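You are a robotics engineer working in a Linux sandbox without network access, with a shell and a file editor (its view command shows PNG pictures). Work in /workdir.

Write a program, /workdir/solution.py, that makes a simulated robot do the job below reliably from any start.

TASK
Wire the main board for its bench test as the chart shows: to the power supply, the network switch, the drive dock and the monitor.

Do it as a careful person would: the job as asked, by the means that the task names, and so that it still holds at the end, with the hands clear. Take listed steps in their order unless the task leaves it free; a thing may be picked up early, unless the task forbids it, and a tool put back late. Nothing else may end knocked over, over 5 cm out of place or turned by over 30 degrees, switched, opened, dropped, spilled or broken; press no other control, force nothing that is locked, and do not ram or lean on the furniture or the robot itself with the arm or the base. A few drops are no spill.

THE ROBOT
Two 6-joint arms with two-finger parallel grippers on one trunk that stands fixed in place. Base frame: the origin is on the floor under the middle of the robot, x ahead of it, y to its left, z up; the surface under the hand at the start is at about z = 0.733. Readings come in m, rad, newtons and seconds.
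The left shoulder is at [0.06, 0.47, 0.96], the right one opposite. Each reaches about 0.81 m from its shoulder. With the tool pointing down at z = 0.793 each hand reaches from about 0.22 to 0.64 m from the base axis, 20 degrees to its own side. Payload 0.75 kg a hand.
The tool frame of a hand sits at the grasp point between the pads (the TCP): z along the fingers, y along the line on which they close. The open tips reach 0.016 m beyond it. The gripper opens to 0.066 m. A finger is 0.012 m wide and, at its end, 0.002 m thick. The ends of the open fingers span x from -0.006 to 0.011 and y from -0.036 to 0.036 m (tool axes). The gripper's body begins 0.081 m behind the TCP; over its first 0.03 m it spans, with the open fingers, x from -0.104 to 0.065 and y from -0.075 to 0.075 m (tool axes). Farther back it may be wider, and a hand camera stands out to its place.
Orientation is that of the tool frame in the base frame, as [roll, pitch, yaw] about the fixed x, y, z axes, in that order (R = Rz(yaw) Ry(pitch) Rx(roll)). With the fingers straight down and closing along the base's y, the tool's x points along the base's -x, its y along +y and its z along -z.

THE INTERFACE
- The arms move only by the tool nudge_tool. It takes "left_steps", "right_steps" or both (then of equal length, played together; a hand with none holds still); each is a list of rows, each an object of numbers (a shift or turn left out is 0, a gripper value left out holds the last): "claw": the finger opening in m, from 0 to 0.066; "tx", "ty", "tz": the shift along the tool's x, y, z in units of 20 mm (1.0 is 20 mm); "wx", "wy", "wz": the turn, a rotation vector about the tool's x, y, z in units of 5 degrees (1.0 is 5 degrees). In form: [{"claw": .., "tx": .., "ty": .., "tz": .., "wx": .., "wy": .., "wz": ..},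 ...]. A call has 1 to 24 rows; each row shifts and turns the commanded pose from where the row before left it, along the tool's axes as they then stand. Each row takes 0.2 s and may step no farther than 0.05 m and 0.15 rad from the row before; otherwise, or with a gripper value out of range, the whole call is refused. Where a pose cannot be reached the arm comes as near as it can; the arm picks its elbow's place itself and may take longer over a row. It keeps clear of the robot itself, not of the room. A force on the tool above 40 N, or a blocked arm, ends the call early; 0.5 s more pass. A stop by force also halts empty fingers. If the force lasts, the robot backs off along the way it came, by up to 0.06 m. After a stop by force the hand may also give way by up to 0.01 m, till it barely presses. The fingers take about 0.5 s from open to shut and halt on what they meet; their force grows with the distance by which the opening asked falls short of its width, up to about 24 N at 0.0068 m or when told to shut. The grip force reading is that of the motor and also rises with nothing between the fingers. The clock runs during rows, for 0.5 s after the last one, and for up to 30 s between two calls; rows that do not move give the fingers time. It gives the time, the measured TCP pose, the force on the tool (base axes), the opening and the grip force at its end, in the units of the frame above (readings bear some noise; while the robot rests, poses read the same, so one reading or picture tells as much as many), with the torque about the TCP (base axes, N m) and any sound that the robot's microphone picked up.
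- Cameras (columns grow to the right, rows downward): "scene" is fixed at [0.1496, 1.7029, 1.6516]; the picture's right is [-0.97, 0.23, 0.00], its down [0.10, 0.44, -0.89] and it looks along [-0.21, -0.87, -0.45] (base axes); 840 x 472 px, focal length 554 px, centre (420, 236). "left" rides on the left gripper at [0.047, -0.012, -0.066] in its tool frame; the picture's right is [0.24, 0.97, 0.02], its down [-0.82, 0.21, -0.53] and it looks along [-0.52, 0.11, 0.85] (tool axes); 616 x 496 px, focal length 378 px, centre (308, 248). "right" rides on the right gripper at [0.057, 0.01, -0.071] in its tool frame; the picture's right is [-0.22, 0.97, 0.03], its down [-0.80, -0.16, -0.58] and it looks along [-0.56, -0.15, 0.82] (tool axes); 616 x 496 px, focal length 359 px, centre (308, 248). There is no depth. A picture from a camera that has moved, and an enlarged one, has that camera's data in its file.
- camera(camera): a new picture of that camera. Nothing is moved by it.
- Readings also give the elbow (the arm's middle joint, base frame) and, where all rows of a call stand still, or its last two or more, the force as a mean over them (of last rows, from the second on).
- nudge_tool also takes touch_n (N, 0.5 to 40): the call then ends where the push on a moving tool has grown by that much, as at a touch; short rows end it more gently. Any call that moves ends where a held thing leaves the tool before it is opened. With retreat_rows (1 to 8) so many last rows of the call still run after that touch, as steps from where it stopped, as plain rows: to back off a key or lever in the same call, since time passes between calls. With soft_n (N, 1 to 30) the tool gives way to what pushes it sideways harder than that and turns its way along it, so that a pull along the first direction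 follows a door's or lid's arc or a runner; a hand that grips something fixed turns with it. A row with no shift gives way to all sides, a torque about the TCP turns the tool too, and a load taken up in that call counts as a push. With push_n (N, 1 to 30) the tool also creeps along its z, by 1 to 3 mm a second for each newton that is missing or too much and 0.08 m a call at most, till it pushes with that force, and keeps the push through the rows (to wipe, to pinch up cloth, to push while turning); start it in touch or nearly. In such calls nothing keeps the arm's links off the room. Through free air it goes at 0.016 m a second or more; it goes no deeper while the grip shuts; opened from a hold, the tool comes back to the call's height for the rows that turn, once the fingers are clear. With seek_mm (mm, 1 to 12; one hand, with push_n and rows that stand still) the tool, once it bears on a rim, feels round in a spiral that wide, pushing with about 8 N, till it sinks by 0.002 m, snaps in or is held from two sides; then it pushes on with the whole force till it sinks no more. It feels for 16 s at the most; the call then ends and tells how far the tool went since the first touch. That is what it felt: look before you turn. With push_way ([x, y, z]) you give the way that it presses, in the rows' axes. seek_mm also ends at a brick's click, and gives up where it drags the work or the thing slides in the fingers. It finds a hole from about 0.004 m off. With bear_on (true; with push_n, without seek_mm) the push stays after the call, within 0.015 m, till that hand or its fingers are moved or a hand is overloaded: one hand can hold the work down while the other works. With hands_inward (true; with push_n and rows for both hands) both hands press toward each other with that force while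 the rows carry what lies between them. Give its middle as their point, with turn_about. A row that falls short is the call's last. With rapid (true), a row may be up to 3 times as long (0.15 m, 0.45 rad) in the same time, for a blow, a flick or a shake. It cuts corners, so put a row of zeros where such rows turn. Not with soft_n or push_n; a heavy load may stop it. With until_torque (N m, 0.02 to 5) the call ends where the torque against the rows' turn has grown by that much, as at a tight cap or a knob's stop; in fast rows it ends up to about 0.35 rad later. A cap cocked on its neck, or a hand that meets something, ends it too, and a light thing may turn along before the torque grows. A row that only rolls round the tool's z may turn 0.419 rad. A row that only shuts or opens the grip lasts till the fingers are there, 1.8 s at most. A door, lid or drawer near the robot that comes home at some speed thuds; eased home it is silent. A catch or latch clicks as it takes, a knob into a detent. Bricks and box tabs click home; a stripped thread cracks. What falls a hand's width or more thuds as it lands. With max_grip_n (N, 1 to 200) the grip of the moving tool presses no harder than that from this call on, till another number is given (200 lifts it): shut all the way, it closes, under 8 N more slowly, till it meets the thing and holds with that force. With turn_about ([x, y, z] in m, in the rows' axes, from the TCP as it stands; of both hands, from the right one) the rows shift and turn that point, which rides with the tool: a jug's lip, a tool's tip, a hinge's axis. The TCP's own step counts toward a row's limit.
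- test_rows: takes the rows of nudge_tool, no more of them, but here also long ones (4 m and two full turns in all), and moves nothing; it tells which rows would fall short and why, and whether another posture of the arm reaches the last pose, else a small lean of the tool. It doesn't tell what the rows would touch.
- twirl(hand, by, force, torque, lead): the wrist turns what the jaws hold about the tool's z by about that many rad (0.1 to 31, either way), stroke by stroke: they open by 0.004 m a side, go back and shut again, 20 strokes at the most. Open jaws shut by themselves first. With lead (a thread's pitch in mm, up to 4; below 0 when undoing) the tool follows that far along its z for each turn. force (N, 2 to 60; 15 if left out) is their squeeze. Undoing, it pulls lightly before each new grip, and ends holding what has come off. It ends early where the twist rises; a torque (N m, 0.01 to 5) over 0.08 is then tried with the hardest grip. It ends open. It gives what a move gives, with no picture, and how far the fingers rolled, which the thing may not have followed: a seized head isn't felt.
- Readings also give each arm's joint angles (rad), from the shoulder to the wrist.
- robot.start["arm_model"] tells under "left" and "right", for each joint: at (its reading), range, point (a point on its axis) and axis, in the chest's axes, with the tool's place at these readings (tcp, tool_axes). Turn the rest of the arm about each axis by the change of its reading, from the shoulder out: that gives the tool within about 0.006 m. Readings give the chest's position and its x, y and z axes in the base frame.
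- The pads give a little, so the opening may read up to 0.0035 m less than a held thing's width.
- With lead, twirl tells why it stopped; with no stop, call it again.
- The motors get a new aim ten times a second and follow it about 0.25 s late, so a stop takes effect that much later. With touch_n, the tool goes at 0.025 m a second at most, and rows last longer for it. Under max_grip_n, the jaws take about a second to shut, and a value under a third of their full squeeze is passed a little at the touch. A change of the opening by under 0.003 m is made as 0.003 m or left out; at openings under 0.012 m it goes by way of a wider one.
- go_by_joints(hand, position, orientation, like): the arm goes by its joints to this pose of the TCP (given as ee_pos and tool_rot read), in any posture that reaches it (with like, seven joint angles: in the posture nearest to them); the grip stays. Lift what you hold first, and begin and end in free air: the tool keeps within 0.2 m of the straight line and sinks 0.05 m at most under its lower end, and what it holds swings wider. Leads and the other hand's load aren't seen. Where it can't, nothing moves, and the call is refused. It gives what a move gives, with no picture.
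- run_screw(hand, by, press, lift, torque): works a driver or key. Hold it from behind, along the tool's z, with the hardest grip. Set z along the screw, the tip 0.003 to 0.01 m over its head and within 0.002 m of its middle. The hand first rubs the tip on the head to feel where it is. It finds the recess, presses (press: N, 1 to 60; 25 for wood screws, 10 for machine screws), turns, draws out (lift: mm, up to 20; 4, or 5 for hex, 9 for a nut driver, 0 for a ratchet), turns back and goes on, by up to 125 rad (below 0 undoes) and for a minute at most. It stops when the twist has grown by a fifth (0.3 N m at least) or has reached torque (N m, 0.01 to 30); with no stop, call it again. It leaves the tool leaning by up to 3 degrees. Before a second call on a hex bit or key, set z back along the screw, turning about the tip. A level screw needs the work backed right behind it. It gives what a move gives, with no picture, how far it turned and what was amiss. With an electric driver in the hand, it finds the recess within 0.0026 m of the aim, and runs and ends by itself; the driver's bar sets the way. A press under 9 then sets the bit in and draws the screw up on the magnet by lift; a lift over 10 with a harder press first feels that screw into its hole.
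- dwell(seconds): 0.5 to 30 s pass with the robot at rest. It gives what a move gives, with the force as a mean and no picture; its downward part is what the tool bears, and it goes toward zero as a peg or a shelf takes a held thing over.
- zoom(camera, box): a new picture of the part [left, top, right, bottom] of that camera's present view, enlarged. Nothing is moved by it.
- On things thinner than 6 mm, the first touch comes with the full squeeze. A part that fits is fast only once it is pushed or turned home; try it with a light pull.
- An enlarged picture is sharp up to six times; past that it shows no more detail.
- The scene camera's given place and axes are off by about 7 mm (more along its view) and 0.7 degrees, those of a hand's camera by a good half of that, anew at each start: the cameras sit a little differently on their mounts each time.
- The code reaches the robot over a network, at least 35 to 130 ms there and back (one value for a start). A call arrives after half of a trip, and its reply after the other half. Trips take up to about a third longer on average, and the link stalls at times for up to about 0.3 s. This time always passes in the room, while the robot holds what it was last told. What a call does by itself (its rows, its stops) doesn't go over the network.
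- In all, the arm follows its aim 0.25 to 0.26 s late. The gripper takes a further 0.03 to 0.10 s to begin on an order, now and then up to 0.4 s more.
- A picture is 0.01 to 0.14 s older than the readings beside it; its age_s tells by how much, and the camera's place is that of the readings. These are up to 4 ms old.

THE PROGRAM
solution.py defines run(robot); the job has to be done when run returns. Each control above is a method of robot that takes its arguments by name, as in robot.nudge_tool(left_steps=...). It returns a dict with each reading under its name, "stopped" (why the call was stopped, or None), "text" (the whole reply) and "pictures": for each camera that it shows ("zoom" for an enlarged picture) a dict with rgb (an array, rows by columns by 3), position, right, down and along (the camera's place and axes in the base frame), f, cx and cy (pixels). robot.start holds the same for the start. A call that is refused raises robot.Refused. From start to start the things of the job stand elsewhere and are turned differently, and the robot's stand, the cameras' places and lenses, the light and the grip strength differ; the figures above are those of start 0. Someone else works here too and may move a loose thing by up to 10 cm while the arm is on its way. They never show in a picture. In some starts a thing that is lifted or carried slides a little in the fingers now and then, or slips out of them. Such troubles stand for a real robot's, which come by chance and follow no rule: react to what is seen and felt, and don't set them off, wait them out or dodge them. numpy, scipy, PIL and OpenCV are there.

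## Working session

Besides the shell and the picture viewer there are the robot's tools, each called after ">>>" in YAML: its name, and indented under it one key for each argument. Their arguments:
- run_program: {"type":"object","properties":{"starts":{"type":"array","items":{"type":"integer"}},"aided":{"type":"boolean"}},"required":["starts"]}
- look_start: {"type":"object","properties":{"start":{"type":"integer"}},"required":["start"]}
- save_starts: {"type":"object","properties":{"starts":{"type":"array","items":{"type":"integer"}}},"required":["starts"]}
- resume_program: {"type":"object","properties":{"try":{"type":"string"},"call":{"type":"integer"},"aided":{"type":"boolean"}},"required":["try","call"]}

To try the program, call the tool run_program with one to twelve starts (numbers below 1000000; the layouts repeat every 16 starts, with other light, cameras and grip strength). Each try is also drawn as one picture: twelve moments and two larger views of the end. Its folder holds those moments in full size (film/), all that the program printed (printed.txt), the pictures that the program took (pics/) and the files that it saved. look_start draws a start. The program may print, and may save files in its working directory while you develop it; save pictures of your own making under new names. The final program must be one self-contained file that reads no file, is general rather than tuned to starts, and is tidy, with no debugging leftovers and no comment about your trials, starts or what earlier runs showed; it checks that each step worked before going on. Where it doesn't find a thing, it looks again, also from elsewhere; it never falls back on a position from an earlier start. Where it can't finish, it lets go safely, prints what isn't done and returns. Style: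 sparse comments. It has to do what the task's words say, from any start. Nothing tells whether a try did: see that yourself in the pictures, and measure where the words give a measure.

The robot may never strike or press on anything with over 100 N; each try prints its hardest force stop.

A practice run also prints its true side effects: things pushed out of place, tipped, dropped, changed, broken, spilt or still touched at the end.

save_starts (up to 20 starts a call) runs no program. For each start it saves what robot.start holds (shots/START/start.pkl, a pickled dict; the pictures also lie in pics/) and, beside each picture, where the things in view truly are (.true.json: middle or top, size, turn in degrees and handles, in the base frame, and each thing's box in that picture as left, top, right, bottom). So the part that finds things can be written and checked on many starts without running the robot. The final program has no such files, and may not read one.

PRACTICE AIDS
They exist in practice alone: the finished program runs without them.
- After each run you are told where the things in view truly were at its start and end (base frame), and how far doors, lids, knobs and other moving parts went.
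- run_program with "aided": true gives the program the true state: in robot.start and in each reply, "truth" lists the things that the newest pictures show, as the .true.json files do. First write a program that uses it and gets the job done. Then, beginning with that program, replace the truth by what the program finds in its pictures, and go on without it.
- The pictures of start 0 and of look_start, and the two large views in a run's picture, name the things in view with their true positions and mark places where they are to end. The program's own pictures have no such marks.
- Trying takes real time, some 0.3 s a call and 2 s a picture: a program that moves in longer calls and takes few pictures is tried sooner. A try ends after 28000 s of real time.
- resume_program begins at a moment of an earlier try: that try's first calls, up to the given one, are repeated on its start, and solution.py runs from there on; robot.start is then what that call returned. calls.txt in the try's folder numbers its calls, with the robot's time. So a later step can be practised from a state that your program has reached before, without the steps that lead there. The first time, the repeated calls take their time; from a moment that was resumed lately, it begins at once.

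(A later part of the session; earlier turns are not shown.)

```bash
cd /workdir && wc -l src/*.py && cat src/00_head.py src/30_kin.py
```

```text
  107 src/00_head.py
  162 src/10_panel.py
  259 src/20_plug.py
  264 src/30_kin.py
  193 src/40_bench.py
  842 src/50_job.py
   58 src/90_lettering.py
 1885 total
"""Wires the main board to the supply, the switch, the dock and the monitor.

Panels and plugs are located in the hand cameras by fitting their known shapes. Each plug is taken by its
sides, lined up with its socket by sight, pushed home and checked.
"""
import base64
import functools
import itertools
from collections import Counter, namedtuple
from contextlib import suppress

import cv2
import numpy as np
from scipy.optimize import least_squares
from scipy.spatial import cKDTree
from scipy.spatial.transform import Rotation

MM = 0.001
DEG = np.pi / 180
SIDE = {"left": 1, "right": -1}

# Sizes are nominal, in mm; the actual scale is measured. Frames of panels and plugs: x points the way a
# plug goes in, y left, z up. A panel's origin is on its face, at socket height; a plug's at its shoulder.
Lead = namedtuple("Lead", "device board_y body tip hole")
CHART = {
    "red": Lead("supply", 84, (30, 13, 13), 9, (6.4, 6.4)),
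    "yellow": Lead("switch", 28, (30, 16, 14), 13, (13.1, 9.1)),
    "blue": Lead("dock", -28, (30, 18, 12), 9, (13.2, 5.6)),
    "white": Lead("monitor", -84, (30, 22, 13), 9, (15.2, 5.6)),
}
SOCKET_Z = 44

# size is depth, width, height; each word is y, z, half width.
Panel = namedtuple("Panel", "size words")
PANELS = {
    "supply": Panel((130, 100, 130), [(0, 19.5, 17), (0, -29.5, 45)]),
    "switch": Panel((130, 110, 75), [(0, 19.5, 17), (0, -29.5, 50)]),
    "dock": Panel((130, 100, 75), [(0, 19.5, 17), (0, -29.5, 41)]),
    "monitor": Panel((130, 110, 75), [(0, 19.5, 24), (0, -26, 49)]),
    "board": Panel((130, 240, 56), [(84, -30.5, 22), (28, -30.5, 16), (-28, -30.5, 16), (-84, -30.5, 22)]),
}
# The devices as boxes on the table: front, back, middle y, half width, height.
SOLIDS = {
    "supply": [(0, 130, 0, 50, 130), (-9, 0, 34, 8, 72), (-9, 0, -34, 8, 72)],
    "switch": [(0, 130, 0, 55, 75)],
    "dock": [(0, 130, 0, 50, 75), (50, 80, 0, 40, 125)],
    "monitor": [(0, 130, 0, 55, 75), (68, 100, 0, 85, 205)],
    "board": [(0, 130, 0, 120, 31), (62, 125, 0, 108, 45)] + [(0, 30, y, 13, 54.5) for y in (84, 28, -28, -84)],
}


# ---------------------------------------------------------------- geometry

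def turn(vector):
    return cv2.Rodrigues(np.array(vector, float))[0]


def turn_of(R):
    return Rotation.from_matrix(R[:3, :3]).as_rotvec()


def frame(R=np.eye(3), p=(0, 0, 0)):
    T = np.eye(4)
    T[:3, :3], T[:3, 3] = R, p
    return T


def shift(x=0.0, y=0.0, z=0.0):
    return frame(p=(x, y, z))


def upright(p, heading):
    return frame(turn([0, 0, heading]), p)


def heading_of(T):
    return np.arctan2(T[1, 0], T[0, 0])


def inv(T):
    return frame(T[:3, :3].T, -T[:3, :3].T @ T[:3, 3])


def apply(T, points):
    return np.asarray(points, float) @ T[:3, :3].T + T[:3, 3]


def moved(T, d):
    return T @ frame(turn(d[3:]), d[:3])


def offset(A, B):
    """Shift and turn from A to B, in A's axes."""
    D = inv(A) @ B
    return np.r_[D[:3, 3], turn_of(D)]


def scaled(T, s):
    return frame(T[:3, :3], T[:3, 3] * s)


def wrap(angle):
    return (angle + np.pi) % (2 * np.pi) - np.pi


def norm(v):
    return float(np.linalg.norm(v))


# ---------------------------------------------------------------- arms

COMPLIANCE = 1 / np.array([190.0, 250, 290, 105, 115, 40])  # rad per N m
LEASH = 0.037  # a command left farther than this from the tool is not kept


class Kinematics:
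    """A six-joint arm with a spherical wrist, from the robot's own description of it."""

    def __init__(self, model, chest):
        axes = np.array(model["axis"])
        self.shoulder, elbow, wrist = np.array(model["point"])[[1, 3, 5]] + chest
        self.upper, self.fore = norm(elbow - self.shoulder), norm(wrist - elbow)
        self.hand = norm(np.add(model["tcp"], chest) - wrist)
        out = np.cross(axes[1], [0, 0, 1]) @ (elbow - self.shoulder)
        self.upper_zero = np.arctan2(elbow[2] - self.shoulder[2], out) + model["at"][1]
        self.sense = np.sign(axes[0, 2])
        self.lowest = model["range"][1][1] - 0.005

    def forward(self, q):
        upper, fore = self.upper_zero - q[1], np.pi / 2 - q[1] - q[2]
        swing = turn([0, 0, self.sense * q[0]])
        wrist = swing @ [self.upper * np.cos(upper) + self.fore * np.cos(fore), 0,
                         self.upper * np.sin(upper) + self.fore * np.sin(fore)]
        M = (swing @ turn([0, -fore, 0]) @ turn([self.sense * q[3], 0, 0]) @ turn([0, q[4], 0])
             @ turn([self.sense * q[5], 0, 0]))
        return frame(M[:, ::-1] * (-1, 1, 1), self.shoulder + wrist + self.hand * M[:, 0])

    def wrist(self, T):
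        return T[:3, 3] - self.hand * T[:3, 2] - self.shoulder

    def stretch(self, T):
        return norm(self.wrist(T)) / (self.upper + self.fore)

    def joints(self, T):
        """The posture with the wrist bent downward."""
        w = self.wrist(T)
        d, a, b = norm(w), self.upper, self.fore
        azimuth, rise = np.arctan2(w[1], w[0]), np.arcsin(w[2] / d)
        upper = rise + np.arccos(np.clip((a * a + d * d - b * b) / (2 * a * d), -1, 1))
        fore = rise - np.arccos(np.clip((b * b + d * d - a * a) / (2 * b * d), -1, 1))
        M = (turn([0, 0, azimuth]) @ turn([0, -fore, 0])).T @ np.c_[T[:3, 2], T[:3, 1], -T[:3, 0]]
        lift = self.upper_zero - upper
        return np.array([self.sense * azimuth, lift, np.pi / 2 - lift - fore,
                         self.sense * np.arctan2(M[1, 0], -M[2, 0]), np.arccos(np.clip(M[0, 0], -1, 1)),
                         self.sense * np.arctan2(M[0, 1], M[0, 2])])

    def jacobian(self, q):
        """Shift and turn of the tool, in its own axes, per turn of each joint."""
        T = self.forward(q)
        return np.array([offset(T, self.forward(q + d)) for d in 1e-5 * np.eye(6)]).T / 1e-5

    def route(self, a, b, step):
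        """Postures from a to b that keep the TCP on a straight line."""
        start, end = self.forward(a)[:3, 3], self.forward(b)[:3, 3]
        n = int(max(norm(end - start) / step, abs(b - a).max() / (4 * step))) + 1
        postures = []
        for u in np.arange(1, n + 1) / n:
            q = a + u * (b - a)
            for _ in range(2):
                J = self.jacobian(q)[:3, :3]
                miss = apply(inv(self.forward(q)), start + u * (end - start))
                q[:3] += np.linalg.solve(J.T @ J + 1e-3 * np.eye(3), J.T @ miss)
            postures.append(q)
        return postures


def tool_turn(heading, pitch):
    """Fingers pointing down and, by pitch, forward along the heading; the camera is behind them."""
    return turn([0, 0, heading]) @ turn([0, -pitch, 0]) @ np.diag([-1.0, 1, -1])


@functools.cache
def hand_points(opening):
    """Points on the hand, in tool axes, with the fingers this many mm apart."""
    points = []
    for z in (15, 8, 0, -10, -20, -35, -50, -65, -80):
        up = min(15 - z, 65)
        for x in np.linspace(-2.2 - 0.35 * up, 7.8 + 0.25 * up, 3):
            points += [(x, side * (opening / 2 + y), z) for side in (1, -1) for y in (0, 2 + min(0.42 * up, 22))]
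    for box in ([(-24, 24), (-75, 75), (-103, -81)], [(-30, 42), (-32, 32), (-230, -100)],
                [(-118, -30), (-28, 28), (-137, -99)]):
        points += itertools.product(*(np.linspace(a, b, int((b - a) / 25) + 2) for a, b in box))
    return np.array(points) * MM


def as_row(d):
    return dict(zip(("tx", "ty", "tz", "wx", "wy", "wz"), np.r_[d[:3] / 0.02, d[3:] / (5 * DEG)].tolist()))


class Arm:
    """One arm with its camera. Poses given and returned are true ones, not those that the motors read."""

    def __init__(self, robot, hand):
        self.robot, self.hand, self.reply = robot, hand, robot.start
        self.kin = Kinematics(robot.start["arm_model"][hand], np.array(robot.start["chest position"]))
        self.take(robot.start)
        self.command = self.read
        self.lens = View(robot.start["pictures"][hand])
        self.given_mount = inv(self.read) @ self.lens.pose
        self.errors = np.zeros(13)  # six joint offsets, shoulder sag, camera mount
        self.drag = np.zeros((2, 6))  # correction of the lag, for falling and rising joints
        self.command_known = False
        self.other = None

    def take(self, reply):
        self.reply = reply
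        self.read = frame(Rotation.from_euler("xyz", reply[self.hand + "_tool_rot"]).as_matrix(),
                          reply[self.hand + "_ee_pos"])
        self.q = self.kin.joints(self.read)
        self.width = reply[self.hand + "_gripper_width"]
        self.force = np.array(reply[self.hand + "_force"])

    def reach(self, q):
        return self.kin.upper * np.cos(self.kin.upper_zero - q[1]) + self.kin.fore * np.sin(q[1] + q[2])

    def misread(self, q):
        return self.errors[:6] + np.eye(6)[1] * self.errors[6] * self.reach(q)

    def true_pose(self, q):
        return self.kin.forward(q + self.misread(q))

    def posture(self, T):
        q = self.kin.joints(T)
        return q - self.misread(q - self.misread(q))

    @property
    def pose(self):
        return self.true_pose(self.q)

    @property
    def mount(self):
        return moved(self.given_mount, self.errors[7:])

    def lag(self, q, way):
        """Where each joint comes to rest against its command, by weight and friction, after moving this way."""
        r = self.reach(q)
        sag = np.array([0, 0.045 * r, 0.0065, 0, 0.002, 0])
        friction = np.array([0.0028, 0.002 + 0.026 * r, 0.0075, 0.002, 0.0035, 0.0025])
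        return sag - way * friction + self.drag.mean(axis=0) + way * (self.drag[1] - self.drag[0]) / 2

    def jump(self, T):
        """A move by joints through free air; it also makes the commanded pose known again."""
        q = self.posture(T)
        T = self.kin.forward(q)
        self.take(self.robot.go_by_joints(
            hand=self.hand, position=T[:3, 3].tolist(), like=np.insert(q, 2, 0).tolist(),
            orientation=Rotation.from_matrix(T[:3, :3]).as_euler("xyz").tolist()))
        self.command, self.command_known = T, True

    def play(self, commands):
        """Sends joint commands as rows. False if the robot stopped on the way."""
        rows = []
        for q in commands:
            goal = self.kin.forward(q)
            d = offset(self.command, goal)
            for left in range(int(max(norm(d[:3]) / 0.045, norm(d[3:]) / 0.14)) + 1, 0, -1):
                d = offset(self.command, goal) / left
                rows.append(as_row(d))
                self.command = moved(self.command, d)
        for k in range(0, len(rows), 24):
            self.take(self.robot.nudge_tool(**{self.hand + "_steps": rows[k:k + 24]}))
            if self.reply["stopped"] or "out of reach" in self.reply["text"]:
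                self.other.take(self.reply)
                for arm in (self, self.other):
                    arm.command, arm.command_known = arm.kin.forward(arm.q - arm.lag(arm.q, 0)), False
                return False
        return True

    def move(self, *poses, step=0.02, free=True):
        """Goes through the poses, leading each joint by its lag, which moves through free air refine."""
        q, way, commands = self.q, np.zeros(6), []
        for T in poses:
            for ahead in self.kin.route(q, self.posture(T), step):
                way = np.clip(way + (ahead - q) / 0.0006, -1, 1)
                q = ahead
                commands.append(q - self.lag(q, way))
        q0 = self.q  #D
        if not self.play(commands):
            return False
        TRACE.append(("move", self.hand, q0, q, way, commands[-1], self.q, free, self.command_known, len(TAP.calls) if TAP else 0))  #D
        if free and self.command_known:
            miss = np.clip(self.q - q, -0.005, 0.005) * (abs(way) == 1)
            self.drag = np.clip(self.drag + miss * np.where([way < 0, way > 0], 0.4, 0.15), -0.012, 0.012)
        return True

    def settle(self, T, within, tries=4):
        drag = self.drag
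        for _ in range(tries):
            d = offset(self.pose, T)
            if norm(d[:3]) < within and norm(d[3:]) < 15 * within:
                break
            self.move(T, step=0.01)
        if norm(offset(self.pose, T)[:3]) > 2 * within:
            self.drag = drag

    def levers(self, q):
        """Joint torques per force at the fingertips (base axes)."""
        J = self.kin.jacobian(q)
        return (J[:3].T + np.cross(J[3:].T, FINGERTIP)) @ self.kin.forward(q)[:3, :3].T

    def bear(self, T, force, way, wiggles=()):
        """Aims at T against a load, after leaning with each of the further forces in turn.

        Returns how much more force along the way was needed, or None if stopped.
        """
        q = self.posture(T)
        levers = self.levers(q)
        loads = [(force + extra, np.clip(levers @ extra / 0.3, -1, 1)) for extra in wiggles for _ in range(2)]
        loads.append((force, np.clip((self.posture(frame(p=0.0015 * way) @ T) - self.q) / 0.0012, -1, 1)))
        commands = [q - self.lag(q, sense) + COMPLIANCE * (levers @ load) for load, sense in loads]
        ahead = norm((self.kin.forward(commands[-1]) - self.read)[:3, 3])
        if ahead > LEASH:
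            commands += [commands[-1], self.q + (commands[-1] - self.q) * LEASH / ahead]
        if min(map(self.room, commands)) < 0 or abs(q[5]) > 3.08 or not self.play(commands):
            return None
        lever = levers @ way
        return lever @ (q - self.q) / (lever @ (COMPLIANCE * lever))

    def relax(self):
        self.play([self.q - self.lag(self.q, 0)])

    def room(self, q):
        """How far the shoulder is from its stop, or the elbow from being straight."""
        return min(self.kin.lowest - q[1], self.kin.upper_zero + q[2] - np.pi / 2 - 0.16)

    def strain(self, T):
        """A cost for working at T; infinite if the arm cannot."""
        q = self.posture(T)
        if self.room(q) < 0.03 or q[2] > 2.9 or not 0.1 < q[4] < 2.1 or abs(q[3]) > 2.4 or abs(q[5]) > 2.95:
            return np.inf
        return float(3 * ramp(self.room(q), 0.2, 0.03) ** 2 + 3 * ramp(self.kin.stretch(T), 0.92, 0.99) ** 2
                     + 5 * ramp(q[4], 0.4, 0.1) ** 2 + ramp(abs(q[3]), 1.5, 2.4) + 6 * ramp(q[2], 2.5, 2.9) ** 2)

    def body(self, T, opening):
        lens = self.mount[:3, 3] + 0.013 * np.vstack([np.eye(3), -np.eye(3)])
        return apply(T, np.vstack([hand_points(round(opening / MM)), lens]))

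    def forearm(self, T):
        q = self.kin.joints(T)
        elbow = turn([0, 0, self.kin.sense * q[0]]) @ turn([0, q[1] - self.kin.upper_zero, 0])[:, 0] * self.kin.upper
        return self.kin.shoulder + np.linspace(elbow, self.kin.wrist(T), 12)

    def claw(self, opening):
        self.take(self.robot.nudge_tool(**{self.hand + "_steps": [{"claw": float(opening)}] * 2}))

    def picture(self, reply, name):
        view = View(reply["pictures"][name])
        self.q = view.q = self.kin.joints(view.pose @ inv(self.given_mount))
        view.arm, view.pose, view.opening = self, self.pose @ self.mount, self.width
        return view

    def look(self, points=None, margin=25):
        """A picture, enlarged about these points if any are given."""
        if points is None:
            return self.picture(self.robot.camera(camera=self.hand), self.hand)
        size = np.array(self.lens.grey.shape[::-1])
        uv = np.clip(self.lens.project(inv(self.pose @ self.mount), points), 0, size)
        half = size / 2 * np.clip(((np.ptp(uv, axis=0) + 2 * margin) / size).max(), 1 / 5, 1)
        middle = np.clip((uv.min(axis=0) + uv.max(axis=0)) / 2, half, size - half)
        box = np.r_[middle - half, middle + half].round().astype(int).tolist()
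        return self.picture(self.robot.zoom(camera=self.hand, box=box), "zoom")
```

```bash
cd /workdir && cat src/50_job.py | head -420
```

```text
# ---------------------------------------------------------------- the job

UP = np.array([0.0, 0.0, 1.0])
End = namedtuple("End", "name colour")
Grasp = namedtuple("Grasp", "cost arm grip opening squared")
Hold = namedtuple("Hold", "arm pose panel force")
ENDS = [End(name, colour) for colour in ("yellow", "blue", "red", "white") for name in ("board", CHART[colour].device)]
# The outer leads have to cross the inner ones to reach the board; they go on top.
CROSSES = {End("board", "red"): "yellow", End("board", "white"): "blue"}
SLIDING = (2, 0.7, 0.05, 0.1, 0.05, 0.5)  # slack of a plug that can only have moved lengthwise
MOUTH = 3.2 * MM  # a tip that is in no deeper than this is not yet guided by its socket


class Setback(Exception):
    """A step did not work; the plug is tried afresh."""


def around(T, xs, ys, zs):
    return apply(T, np.array(list(itertools.product(xs, ys, zs))) * MM)


def raised(T, height):
    return shift(z=height) @ T


def levelled(T):
    return upright(T[:3, 3], heading_of(T))


def apart(A, B):
    return norm(middle_of(A) - middle_of(B))


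def spin(angle):
    return frame(turn([angle, 0, 0]))


def unspun(held):
    """A held plug's frame, turned about its axis so that y lies along the line on which the fingers close."""
    return held @ spin(np.arctan2(held[1, 2], held[1, 1]))


class Job(Bench):
    def __init__(self, robot):
        super().__init__(robot)
        self.refused = robot.Refused
        self.loose = {}  # where the plug for each socket was last seen lying
        self.ajar = {}  # pose, against its socket, of a plug that sticks there but is not home
        self.homes, self.trails = {}, {}  # where each device stood at first, and the way that it slid
        self.tries, self.shifted = Counter(), Counter()
        self.carrier = self.held = self.pressing = None
        self.unseen = 0.0  # how far the device being pushed has gone since it was last seen
        self.chance = np.random.default_rng(0)

    # ------------------------------------------------------------ moving about

    def gap_to_other(self, arm, T, opening, its_pose=None):
        other = arm.other
        its_pose = other.pose if its_pose is None else its_pose
        if norm(its_pose[:3, 3] - T[:3, 3]) > 0.5:
            return 0.2
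        mine = ((arm.body(T, opening), 0), (arm.forearm(T), 0.04))
        its = ((other.body(its_pose, other.width), 0), (other.forearm(its_pose), 0.04))
        return min(cKDTree(a).query(b)[0].min() - ra - rb for a, ra in mine for b, rb in its)

    def gap(self, arm, T, opening, without=None):
        body = arm.body(T, opening)
        if arm is self.carrier:
            body = np.vstack([body, around(T @ self.held, (12, -40), (-8, 8), (-6,))])
        return min(self.clearance(body, without).min(), self.clearance(arm.forearm(T), without).min() - 0.035)

    def path(self, arm, poses, step):
        postures = [arm.kin.joints(T) for T in [arm.pose, *poses]]
        return [arm.kin.forward(q) for a, b in itertools.pairwise(postures) for q in arm.kin.route(a, b, step)]

    def travel(self, arm, goal, step=0.025):
        """Goes to the goal, by a higher or nearer way if the straight one passes something too closely."""
        def lifted(T, height, back):
            return shift(-back, 0, max(0, self.table + height - T[2, 3])) @ T

        best = (-1, None)
        for height, back in ((0, 0), (0.1, 0.02), (0.14, 0.04), (0.1, 0.08), (0.19, 0.04), (0.19, 0.1), (0.26, 0.08)):
            way = [lifted(arm.pose, height, back), lifted(goal, height, back), goal] if height else [goal]
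            gaps = [min(self.gap(arm, T, arm.width), self.gap_to_other(arm, T, arm.width))
                    for T in [arm.pose, *self.path(arm, way, 0.03)]]
            best = max(best, (min(gaps), way), key=lambda item: item[0])
            if min(gaps) > min(0.018, gaps[0] - 0.002, gaps[-1] - 0.002):
                break
        if height:  #D
            note("travel", arm.hand, height, back, best[0] / MM)  #D
        if arm is self.carrier:
            self.tow(arm, best[1])
        elif not arm.move(*best[1], step=step):
            raise Setback("the arm was stopped on its way")

    def tow(self, arm, poses):
        """Moves a held plug in short stretches; the soft arm falls behind at once if a lead is caught."""
        for T in self.path(arm, poses, 0.022):
            start = arm.pose
            if not arm.move(T, step=0.012, free=False):
                raise Setback("the arm was stopped on its way")
            if norm((T - arm.pose)[:2, 3]) > 0.003:  #D
                note("  tow", (T - arm.pose)[:3, 3] / MM, (T - start)[:3, 3] / MM)  #D
            if norm((T - arm.pose)[:2, 3]) > 0.006:
                arm.move(start, free=False)
                raise Setback("a lead is caught")

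    def rest(self, arm):
        goal = viewpoint(arm, *REST)
        if norm(arm.pose[:3, 3] - goal[:3, 3]) > 0.04:
            self.travel(arm, goal, 0.035)
            arm.command_known = False
        if not arm.command_known:
            with suppress(arm.robot.Refused):
                arm.jump(goal)

    # ------------------------------------------------------------ looking

    def overlook(self, arm, point, heading, pitch, distance):
        """Takes a picture with the point in the part of the view that the fingers leave free."""
        R = tool_turn(heading, pitch)
        ray = arm.mount[:3, :3] @ [0, -0.25, 0.97]
        T = frame(R, point - R @ (arm.mount[:3, 3] + distance * ray))
        opening = arm.width if arm is self.carrier else OPEN
        for _ in range(40):
            far = arm.kin.stretch(T) > 0.85
            if not (far and arm.strain(T) > 4) and self.gap(arm, T, opening) > 0.02:
                break
            T = shift(-0.007, 0.007 * SIDE[arm.hand] * far, 0.005) @ T
        self.rest(arm.other)
        self.travel(arm, T)
        if arm.width < opening - 0.004:
            arm.claw(opening)
        return arm.look()

    def nearer_arm(self, point):
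        return self.arms[int(point[1] < 0)]

    def loose_ends(self, colour):
        ends = [end for end in ENDS if end.colour == colour and end not in self.plugged and end not in self.ajar]
        return sorted(ends, key=lambda end: self.socket(*end)[1, 3])

    def allot(self, colour, plugs):
        """Gives each loose plug of a lead its socket, so that the lead does not cross itself."""
        ends = self.loose_ends(colour)
        plugs = plugs[:len(ends)]
        if len(plugs) < len(ends):
            return False
        left = np.cross(UP, sum(T[:3, 0] for T in plugs) + (0.3, 0, 0))
        self.loose.update(zip(ends, sorted(plugs, key=lambda T: apply(T, (-0.06, 0, 0)) @ left)))
        return True

    def find_plug(self, end):
        known = self.loose.get(end)
        near = apply(self.socket(*end), (-0.12, 0, -0.04)) if known is None else middle_of(known)
        spots = [apply(self.socket(*e), (-back, side, -0.04)) for e in ENDS if e.name != "board" or e in CROSSES
                 for back, side in ((0.06, 0), (0.18, 0.06), (0.18, -0.06))]
        spots.sort(key=lambda spot: norm(spot - near))
        spots, visited, views, doubtful = [near, near, *spots], [], [], []
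        for k in range(16):
            hints = [p for p in map(middle_of, doubtful)
                     if norm(p - near) < 0.15 and all(norm(p - spot) > 0.02 for spot in visited)]
            spot = hints[0] if hints else spots.pop(0)
            visited.append(spot)
            arm = self.nearer_arm(spot)
            heading = -SIDE[arm.hand] * (10, 40, -15)[(k + self.tries[end] - 1) % 3] * DEG
            views.append(self.overlook(arm, spot, heading, 0, 0.24))
            plugs, doubtful = self.loose_plugs(views, end.colour)
            if self.allot(end.colour, plugs):
                return self.loose[end]
            if any(k > 5 or (known is not None and apart(T, known) < 0.012) for T in plugs):
                break
        if not plugs:
            raise Setback("its plug was not found")
        self.loose[end] = min(plugs, key=lambda T: norm(middle_of(T) - near))
        return self.loose[end]

    def find_panel(self, arm, name):
        """Looks for a device that is not where it was."""
        last = self.panels[name]
        for side, distance in ((0, 0.3), (0.09, 0.3), (-0.09, 0.3), (0, 0.38)):
            heading = np.clip(heading_of(last), -0.6, 0.6)
            view = self.overlook(arm, apply(last, (0, side, 0)), heading, 25 * DEG, distance)
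            fit = search_panel(view, name, self.table, heading_of(last) + np.array([0, 15, -15, 30, -30]) * DEG)
            if fit:
                self.panels[name] = self.standing(self.in_room(view, fit[0]))
                note("found again", name, mmdeg(offset(last, self.panels[name])))  #D
                return
        raise Setback(f"the {name} was not found")

    def measure_panel(self, view, name):
        """Fits a panel that is about where it was. Returns the number of its marks that were seen."""
        guess, slack = self.in_view(view, self.standing(self.panels[name])), (20, 20, 2, 0.4, 0.4, 5)
        fit = fit_panel(view, name, guess, 12, slack) or fit_panel(view, name, guess, 26, slack)
        if not fit:
            return 0
        note("  panel", len(fit[1]), mmdeg(offset(self.standing(self.panels[name]), self.in_room(view, fit[0]))))  #D
        self.panels[name] = self.in_room(view, fit[0])
        return len(fit[1])

    def follow_panel(self, view, name, along, turning):
        """Updates a panel, mostly hidden by the hand, that stayed or else went along with the hand."""
        last = levelled(self.panels[name])
        fits = [fit_panel(view, name, self.in_view(view, frame(p=d) @ last), 4, (3, 3, 0.3, 0.3, 0.3, turning), 2)
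                for d in [(0, 0, 0), (*along[:2], 0)][:1 + (norm(along) > 0.0015)]]
        fit = max(filter(None, fits), key=lambda fit: len(fit[1]), default=None)
        if fit:
            self.panels[name] = self.in_room(view, fit[0])
        self.marks = len(fit[1]) if fit else 0  #D
        return bool(fit)

    def see_held(self, view, colour, slack, rear_only=False):
        """The plug's pose in the hand, or None if it is not seen there."""
        arm = view.arm
        if arm.width < 0.6 * CHART[colour].body[1] * MM:
            raise Setback("the plug slipped out of the fingers")
        guess = unspun(self.held) if colour == "red" else self.held
        T, quality = fit_plug(view, colour, self.in_view(view, arm.pose @ guess), slack, self.scale,
                              rear_only=rear_only, gripped=True)
        self.quality = quality  #D
        return inv(arm.pose) @ self.in_room(view, T) @ inv(guess) @ self.held if quality > 0.4 else None

    def measure_held(self, view, colour):
        held = self.see_held(view, colour, (4, 1, 4, 0.7, 8, 0.7))
        if held is None:
            raise Setback("the plug is not seen in the fingers")
        note("  in hand", self.quality, mmdeg(offset(self.held, held)))  #D
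        self.held = held

    def marks_in_sight(self, arm, name, plug):
        """Corners of a panel's marks that the fingers and the plugs leave in sight, with the held plug at this pose."""
        marks = panel_image(name, 0.5)[2]
        corners = [(0, y + a * w, z + b * h) for y, z, w, h in marks for a in (-1.2, 0, 1.2) for b in (-0.8, 0.8)]
        points = apply(self.panels[name], np.array(corners) * MM * self.scale)
        camera = plug @ inv(self.held) @ arm.mount
        hidden = behind_fingers(arm.mount, arm.width, apply(inv(camera), points))
        hidden |= ~arm.lens.inside(arm.lens.project(inv(camera), points))
        rays = points + np.linspace(0, 0.9, 30)[:, None, None] * (camera[:3, 3] - points)
        for T in [plug] + [self.socket(*end) for end in self.plugged]:
            x, y, z = abs(np.moveaxis(apply(inv(T @ shift(-0.015)), rays), -1, 0)) / MM
            hidden |= ((x < 16) & (y < 10) & (z < 7) | (x < 70) & (y < 5) & (z < 6)).any(axis=0)
        return points.reshape(-1, 6, 3)[~hidden.reshape(-1, 6).any(axis=1)]

    def close_up(self, arm, end):
        plug, socket = arm.pose @ self.held, self.socket(*end)
        marks = sorted(self.marks_in_sight(arm, end.name, plug), key=lambda mark: norm(mark[2] - socket[:3, 3]))
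        return arm.look(np.vstack([around(plug, (-42, 0), (-12, 12), (0,)), around(socket, (0,), (-55, 55), (-38, 25)),
                                   *marks[:9]]), 10)

    # ------------------------------------------------------------ choosing

    def in_the_way(self, end, plug):
        """How much a lying plug would be shut in by this end's plug and lead, once they are plugged in."""
        x, y, _ = apply(inv(self.socket(*end)), middle_of(plug)) / MM
        return ramp(abs(y) - np.interp(-x, (70, 95, 140, 170), (52, 32, 28, -10)), 10, -10)

    def next_end(self, limit):
        def trouble(end):
            others = [T for other, T in self.loose.items() if other != end]
            low, high = sorted((self.socket(*end)[1, 3], self.loose.get(end, self.socket(*end))[1, 3]))
            return (3 * sum(self.in_the_way(end, T) for T in others) + sum(low < T[1, 3] < high for T in others)
                    + 30 * any(other.colour == CROSSES.get(end) for other in todo) + 2 * (self.tries[end] // 3))

        todo = [end for end in ENDS if end not in self.plugged and self.tries[end] < limit]
        return min(todo, key=trouble, default=None)

    def grip_on(self, colour, pitch, skew=0.0):
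        """The tool's pose in the frame of a plug that it holds by the sides."""
        R = tool_turn(skew, pitch)
        height = 1.5 + 5 * np.sin(abs(pitch)) - CHART[colour].body[2] * self.scale / 2
        back = (17 + 4 * ramp(pitch, 18 * DEG, 8 * DEG)) * self.scale
        return frame(R, np.array([-back, 0, height]) * MM - R @ FINGERTIP)

    def grasps(self, colour, plug):
        width = CHART[colour].body[1] * MM * self.scale
        options = []
        for arm, pitch, skew in itertools.product(self.arms, range(-10, 50, 5), (0, 15, -15, 30, -30)):
            grip = self.grip_on(colour, pitch * DEG, skew * DEG)
            T, opening = plug @ grip, width + 0.011 + 0.0003 * abs(skew)
            cost = arm.strain(T) + abs(skew) / 8 + ((pitch - 20) / 15) ** 2
            if cost < np.inf and arm.strain(raised(T, 0.06)) < np.inf and (T @ arm.mount)[2, 3] > self.table + 0.028:
                gap = min(self.gap(arm, raised(T, height), opening) for height in (0, 0.02, 0.04))
                if gap > 0.001:
                    cost += 3 * ramp(gap, 0.01, 0)
                    options.append(Grasp(cost, arm, grip, opening, self.grip_on(colour, pitch * DEG)))
        return sorted(options, key=lambda grasp: grasp.cost)[:30]

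    def plugging_cost(self, arm, end, grip):
        socket, opening = self.socket(*end), CHART[end.colour].body[1] * MM + 0.006
        cost = arm.strain(socket @ shift(0.008) @ grip) + 0.5 * arm.strain(socket @ shift(-0.045) @ grip)
        if cost == np.inf or (gap := self.gap(arm, socket @ grip, opening)) < 0.001:
            return np.inf
        last = self.at_rail(end.name) @ inv(self.panels[end.name]) @ socket @ grip
        if_it_slides = min(arm.strain(last), 8) + 8 * ramp(self.gap(arm, last, opening, end.name), 0.008, 0)
        held_down = end.name == "board" and SIDE[arm.hand] * CHART[end.colour].board_y > -50
        return cost + 3 * ramp(gap, 0.008, 0) + if_it_slides * (0.2 if held_down else 0.8)

    def best_spin(self, arm, end, grip):
        """The round plug goes in any way round, so the hand may lean to its own side. Returns cost and angle."""
        angles = -SIDE[arm.hand] * np.arange(0, 46 if end.colour == "red" else 1, 15) * DEG
        return min((self.plugging_cost(arm, end, spin(angle) @ grip) + 5 * abs(angle), angle) for angle in angles)

    def lying(self, colour, point, heading):
        return upright((*point[:2], self.table + CHART[colour].body[2] / 2 * MM * self.scale), heading)

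    def crowding(self, end, place, sockets):
        nearest = min((apart(place, T) for other, T in self.loose.items() if other != end), default=1)
        room = self.clearance(around(place, (10, -15), (0,), (12,))).min()
        return (5 * ramp(nearest, 0.06, 0.03) + 10 * ramp(room, 0.025, 0.005)
                + 6 * sum(self.in_the_way(other, place) for other in sockets if other != end))

    def plans_to_plug(self, end, plug):
        """Grasps that serve for plugging in, and those with a place from which the plug is taken anew."""
        grasps = self.grasps(end.colour, plug)
        plans = [(g.cost + self.best_spin(g.arm, end, g.squared)[0], g, None) for g in grasps]
        if end not in self.ajar and all(plan[0] > 7 for plan in plans):
            socket = self.socket(*end)
            finals = [(arm, self.grip_on(end.colour, p * DEG)) for arm in self.arms for p in range(5, 50, 5)]
            finals = [(self.best_spin(arm, end, grip)[0], arm, grip) for arm, grip in finals]
            for back, side, swing in itertools.product((0.07, 0.1, 0.13), (0, 0.03, -0.03), (0, 0.3, -0.3)):
                place = self.lying(end.colour, apply(socket, (-back, side, 0)), heading_of(socket) + swing)
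                then = min(cost + arm.strain(place @ grip) for cost, arm, grip in finals) + abs(swing)
                then += 5 * apart(place, plug) + self.crowding(end, place, self.plugged) + 5 * (1 + self.shifted[end])
                plans += [(g.cost + g.arm.strain(place @ g.squared) + then, g, place) for g in grasps[:6]]
        return plans

    def plans_to_clear(self, end, plug):
        """Grasps with a place where the plug is out of the way of the other leads."""
        grasps, plans = self.grasps(end.colour, plug)[:6], []
        outward = self.socket(CHART[end.colour].device if end in CROSSES else end.name, end.colour)[1, 3]
        for back, side in itertools.product((0, 0.025, 0.05, 0.075), np.arange(-0.12, 0.121, 0.012)):
            place = self.lying(end.colour, plug[:2, 3] + (-back, side), heading_of(plug) / 2)
            cost = self.crowding(end, place, set(ENDS) - set(CROSSES) | self.plugged)
            cost += 25 * apart(place, plug) + 20 * abs(place[1, 3] - outward)
            plans += [(g.cost + g.arm.strain(place @ g.squared) + cost, g, place) for g in grasps]
        return plans

    def choose(self, end, plans):
        """The cheapest plan; after failures, others get their turn."""
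        spread = 2 * max(0, self.tries[end] - 2)
        cost, grasp, place = min(plans, key=lambda plan: plan[0] + spread * self.chance.random(),
                                 default=(np.inf, None, None))
        if cost == np.inf:
            raise Setback("the plug lies where it cannot be taken")
        note("plan", grasp.arm.hand, "cost", cost, "pitch", np.arccos(-grasp.grip[2, 2]) / DEG,  #D
             "open", grasp.opening / MM, "place " + xyh(place) if place is not None else "")  #D
        return grasp, place

    # ------------------------------------------------------------ taking and laying down

    def refit_lying(self, arm, colour, plug):
        """The pose of a lying plug from close by, without its roll, which the closing fingers undo."""
        view, s = arm.look(around(plug, (-50, 20), (-22, 22), (0,))), self.scale
        slack = (5, 5, 5, 0.1 if colour == "red" else 6, 5, 8)
        mask = colour_masks(view, self.mat_colour(view))[colour]
        fits = [fit_plug(view, colour, self.in_view(view, plug), slack, s, 4, mask=mask)]
        if fits[0][1] < 0.85:
            fits.append(fit_tilted(view, scaled(view.pose, 1 / s), self.table / s, colour, mask, scaled(plug, 1 / s), s))
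            fits.append(fit_plug(view, colour, fits[1][0], slack, s, mask=mask))
        T, quality = max(fits, key=lambda fit: fit[1])
        found = self.in_room(view, T)
        note("  lying", quality, mmdeg(offset(plug, found)))  #D
        if quality < 0.45:
            raise Setback("the plug is no longer where it was seen")
        middle, flat = middle_of(found), found[2, 2] > np.cos(4 * DEG)
        above = middle[2] - self.lying(colour, middle, 0)[2, 3] if flat else foot_of(colour, found, s) - self.table
        if above < 0.003 * flat:
            ray = middle - view.pose[:3, 3]
            middle = middle - ray * (above - np.clip(above / 2, -0.0005, 0.0005)) / ray[2]
        pitch = 0 if flat else -np.arcsin(found[2, 0])
        return upright(middle, heading_of(found)) @ frame(turn([0, pitch, 0])) @ shift(15 * MM)

    def hover(self, grasp, plug):
        self.rest(grasp.arm.other)
        grasp.arm.claw(grasp.opening)
        self.travel(grasp.arm, raised(plug @ grasp.grip, 0.07))
        grasp.arm.move(raised(plug @ grasp.grip, 0.04))

    def close_on(self, grasp, colour, plug):
        arm = grasp.arm
        arm.settle(plug @ grasp.grip, 1.2 * MM, 3)
        note("  down", mmdeg(offset(plug, arm.pose @ inv(grasp.grip))))  #D
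        if arm.pose[2, 3] - (plug @ grasp.grip)[2, 3] > 0.0045:
            raise Setback("the fingers did not get down beside the plug")
        arm.claw(0)
        across = apply(inv(arm.pose), middle_of(plug)) * (1, 0, 1)
        axis = (arm.pose[:3, :3].T @ plug[:3, 0]) * (1, 0, 1)
        axis /= norm(axis)
        self.carrier = arm
        self.held = frame(np.c_[axis, (0, 1, 0), np.cross(axis, (0, 1, 0))], across) @ shift(15 * MM)
        note("  width", arm.width / MM - CHART[colour].body[1] * self.scale)  #D
        if not -2.3 < arm.width / MM - CHART[colour].body[1] * self.scale < 0.5:
            raise Setback("the fingers did not close on the plug's sides")

    def pick(self, end, planner):
        """Finds and lifts the plug. Returns the arm and, unless it can be plugged in like this, a place for it."""
        plug = self.find_plug(end)
        for _ in range(3):
            grasp, place = self.choose(end, planner(end, plug))
            self.hover(grasp, plug)
            before, plug = plug, self.refit_lying(grasp.arm, end.colour, plug)
            if apart(before, plug) < 0.012 and norm(offset(before, plug)[3:]) < 10 * DEG:
                break
        arm = grasp.arm
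        for _ in range(3):
            arm.settle(raised(plug @ grasp.grip, 0.017), 1.5 * MM)
            before, plug = plug, self.refit_lying(arm, end.colour, plug)
            if apart(before, plug) < 0.003:
                break
        self.close_on(grasp, end.colour, plug)
        arm.move(raised(arm.pose, 0.03), step=0.01)
        self.measure_held(arm.look(around(arm.pose @ self.held, (-45, 10), (-15, 15), (0,))), end.colour)
        return arm, place

    def carry(self, arm, goal):
        """Brings the held plug over a pose, above the leads that are already plugged in."""
        height = self.table + 0.078
        plug = arm.pose @ self.held
```

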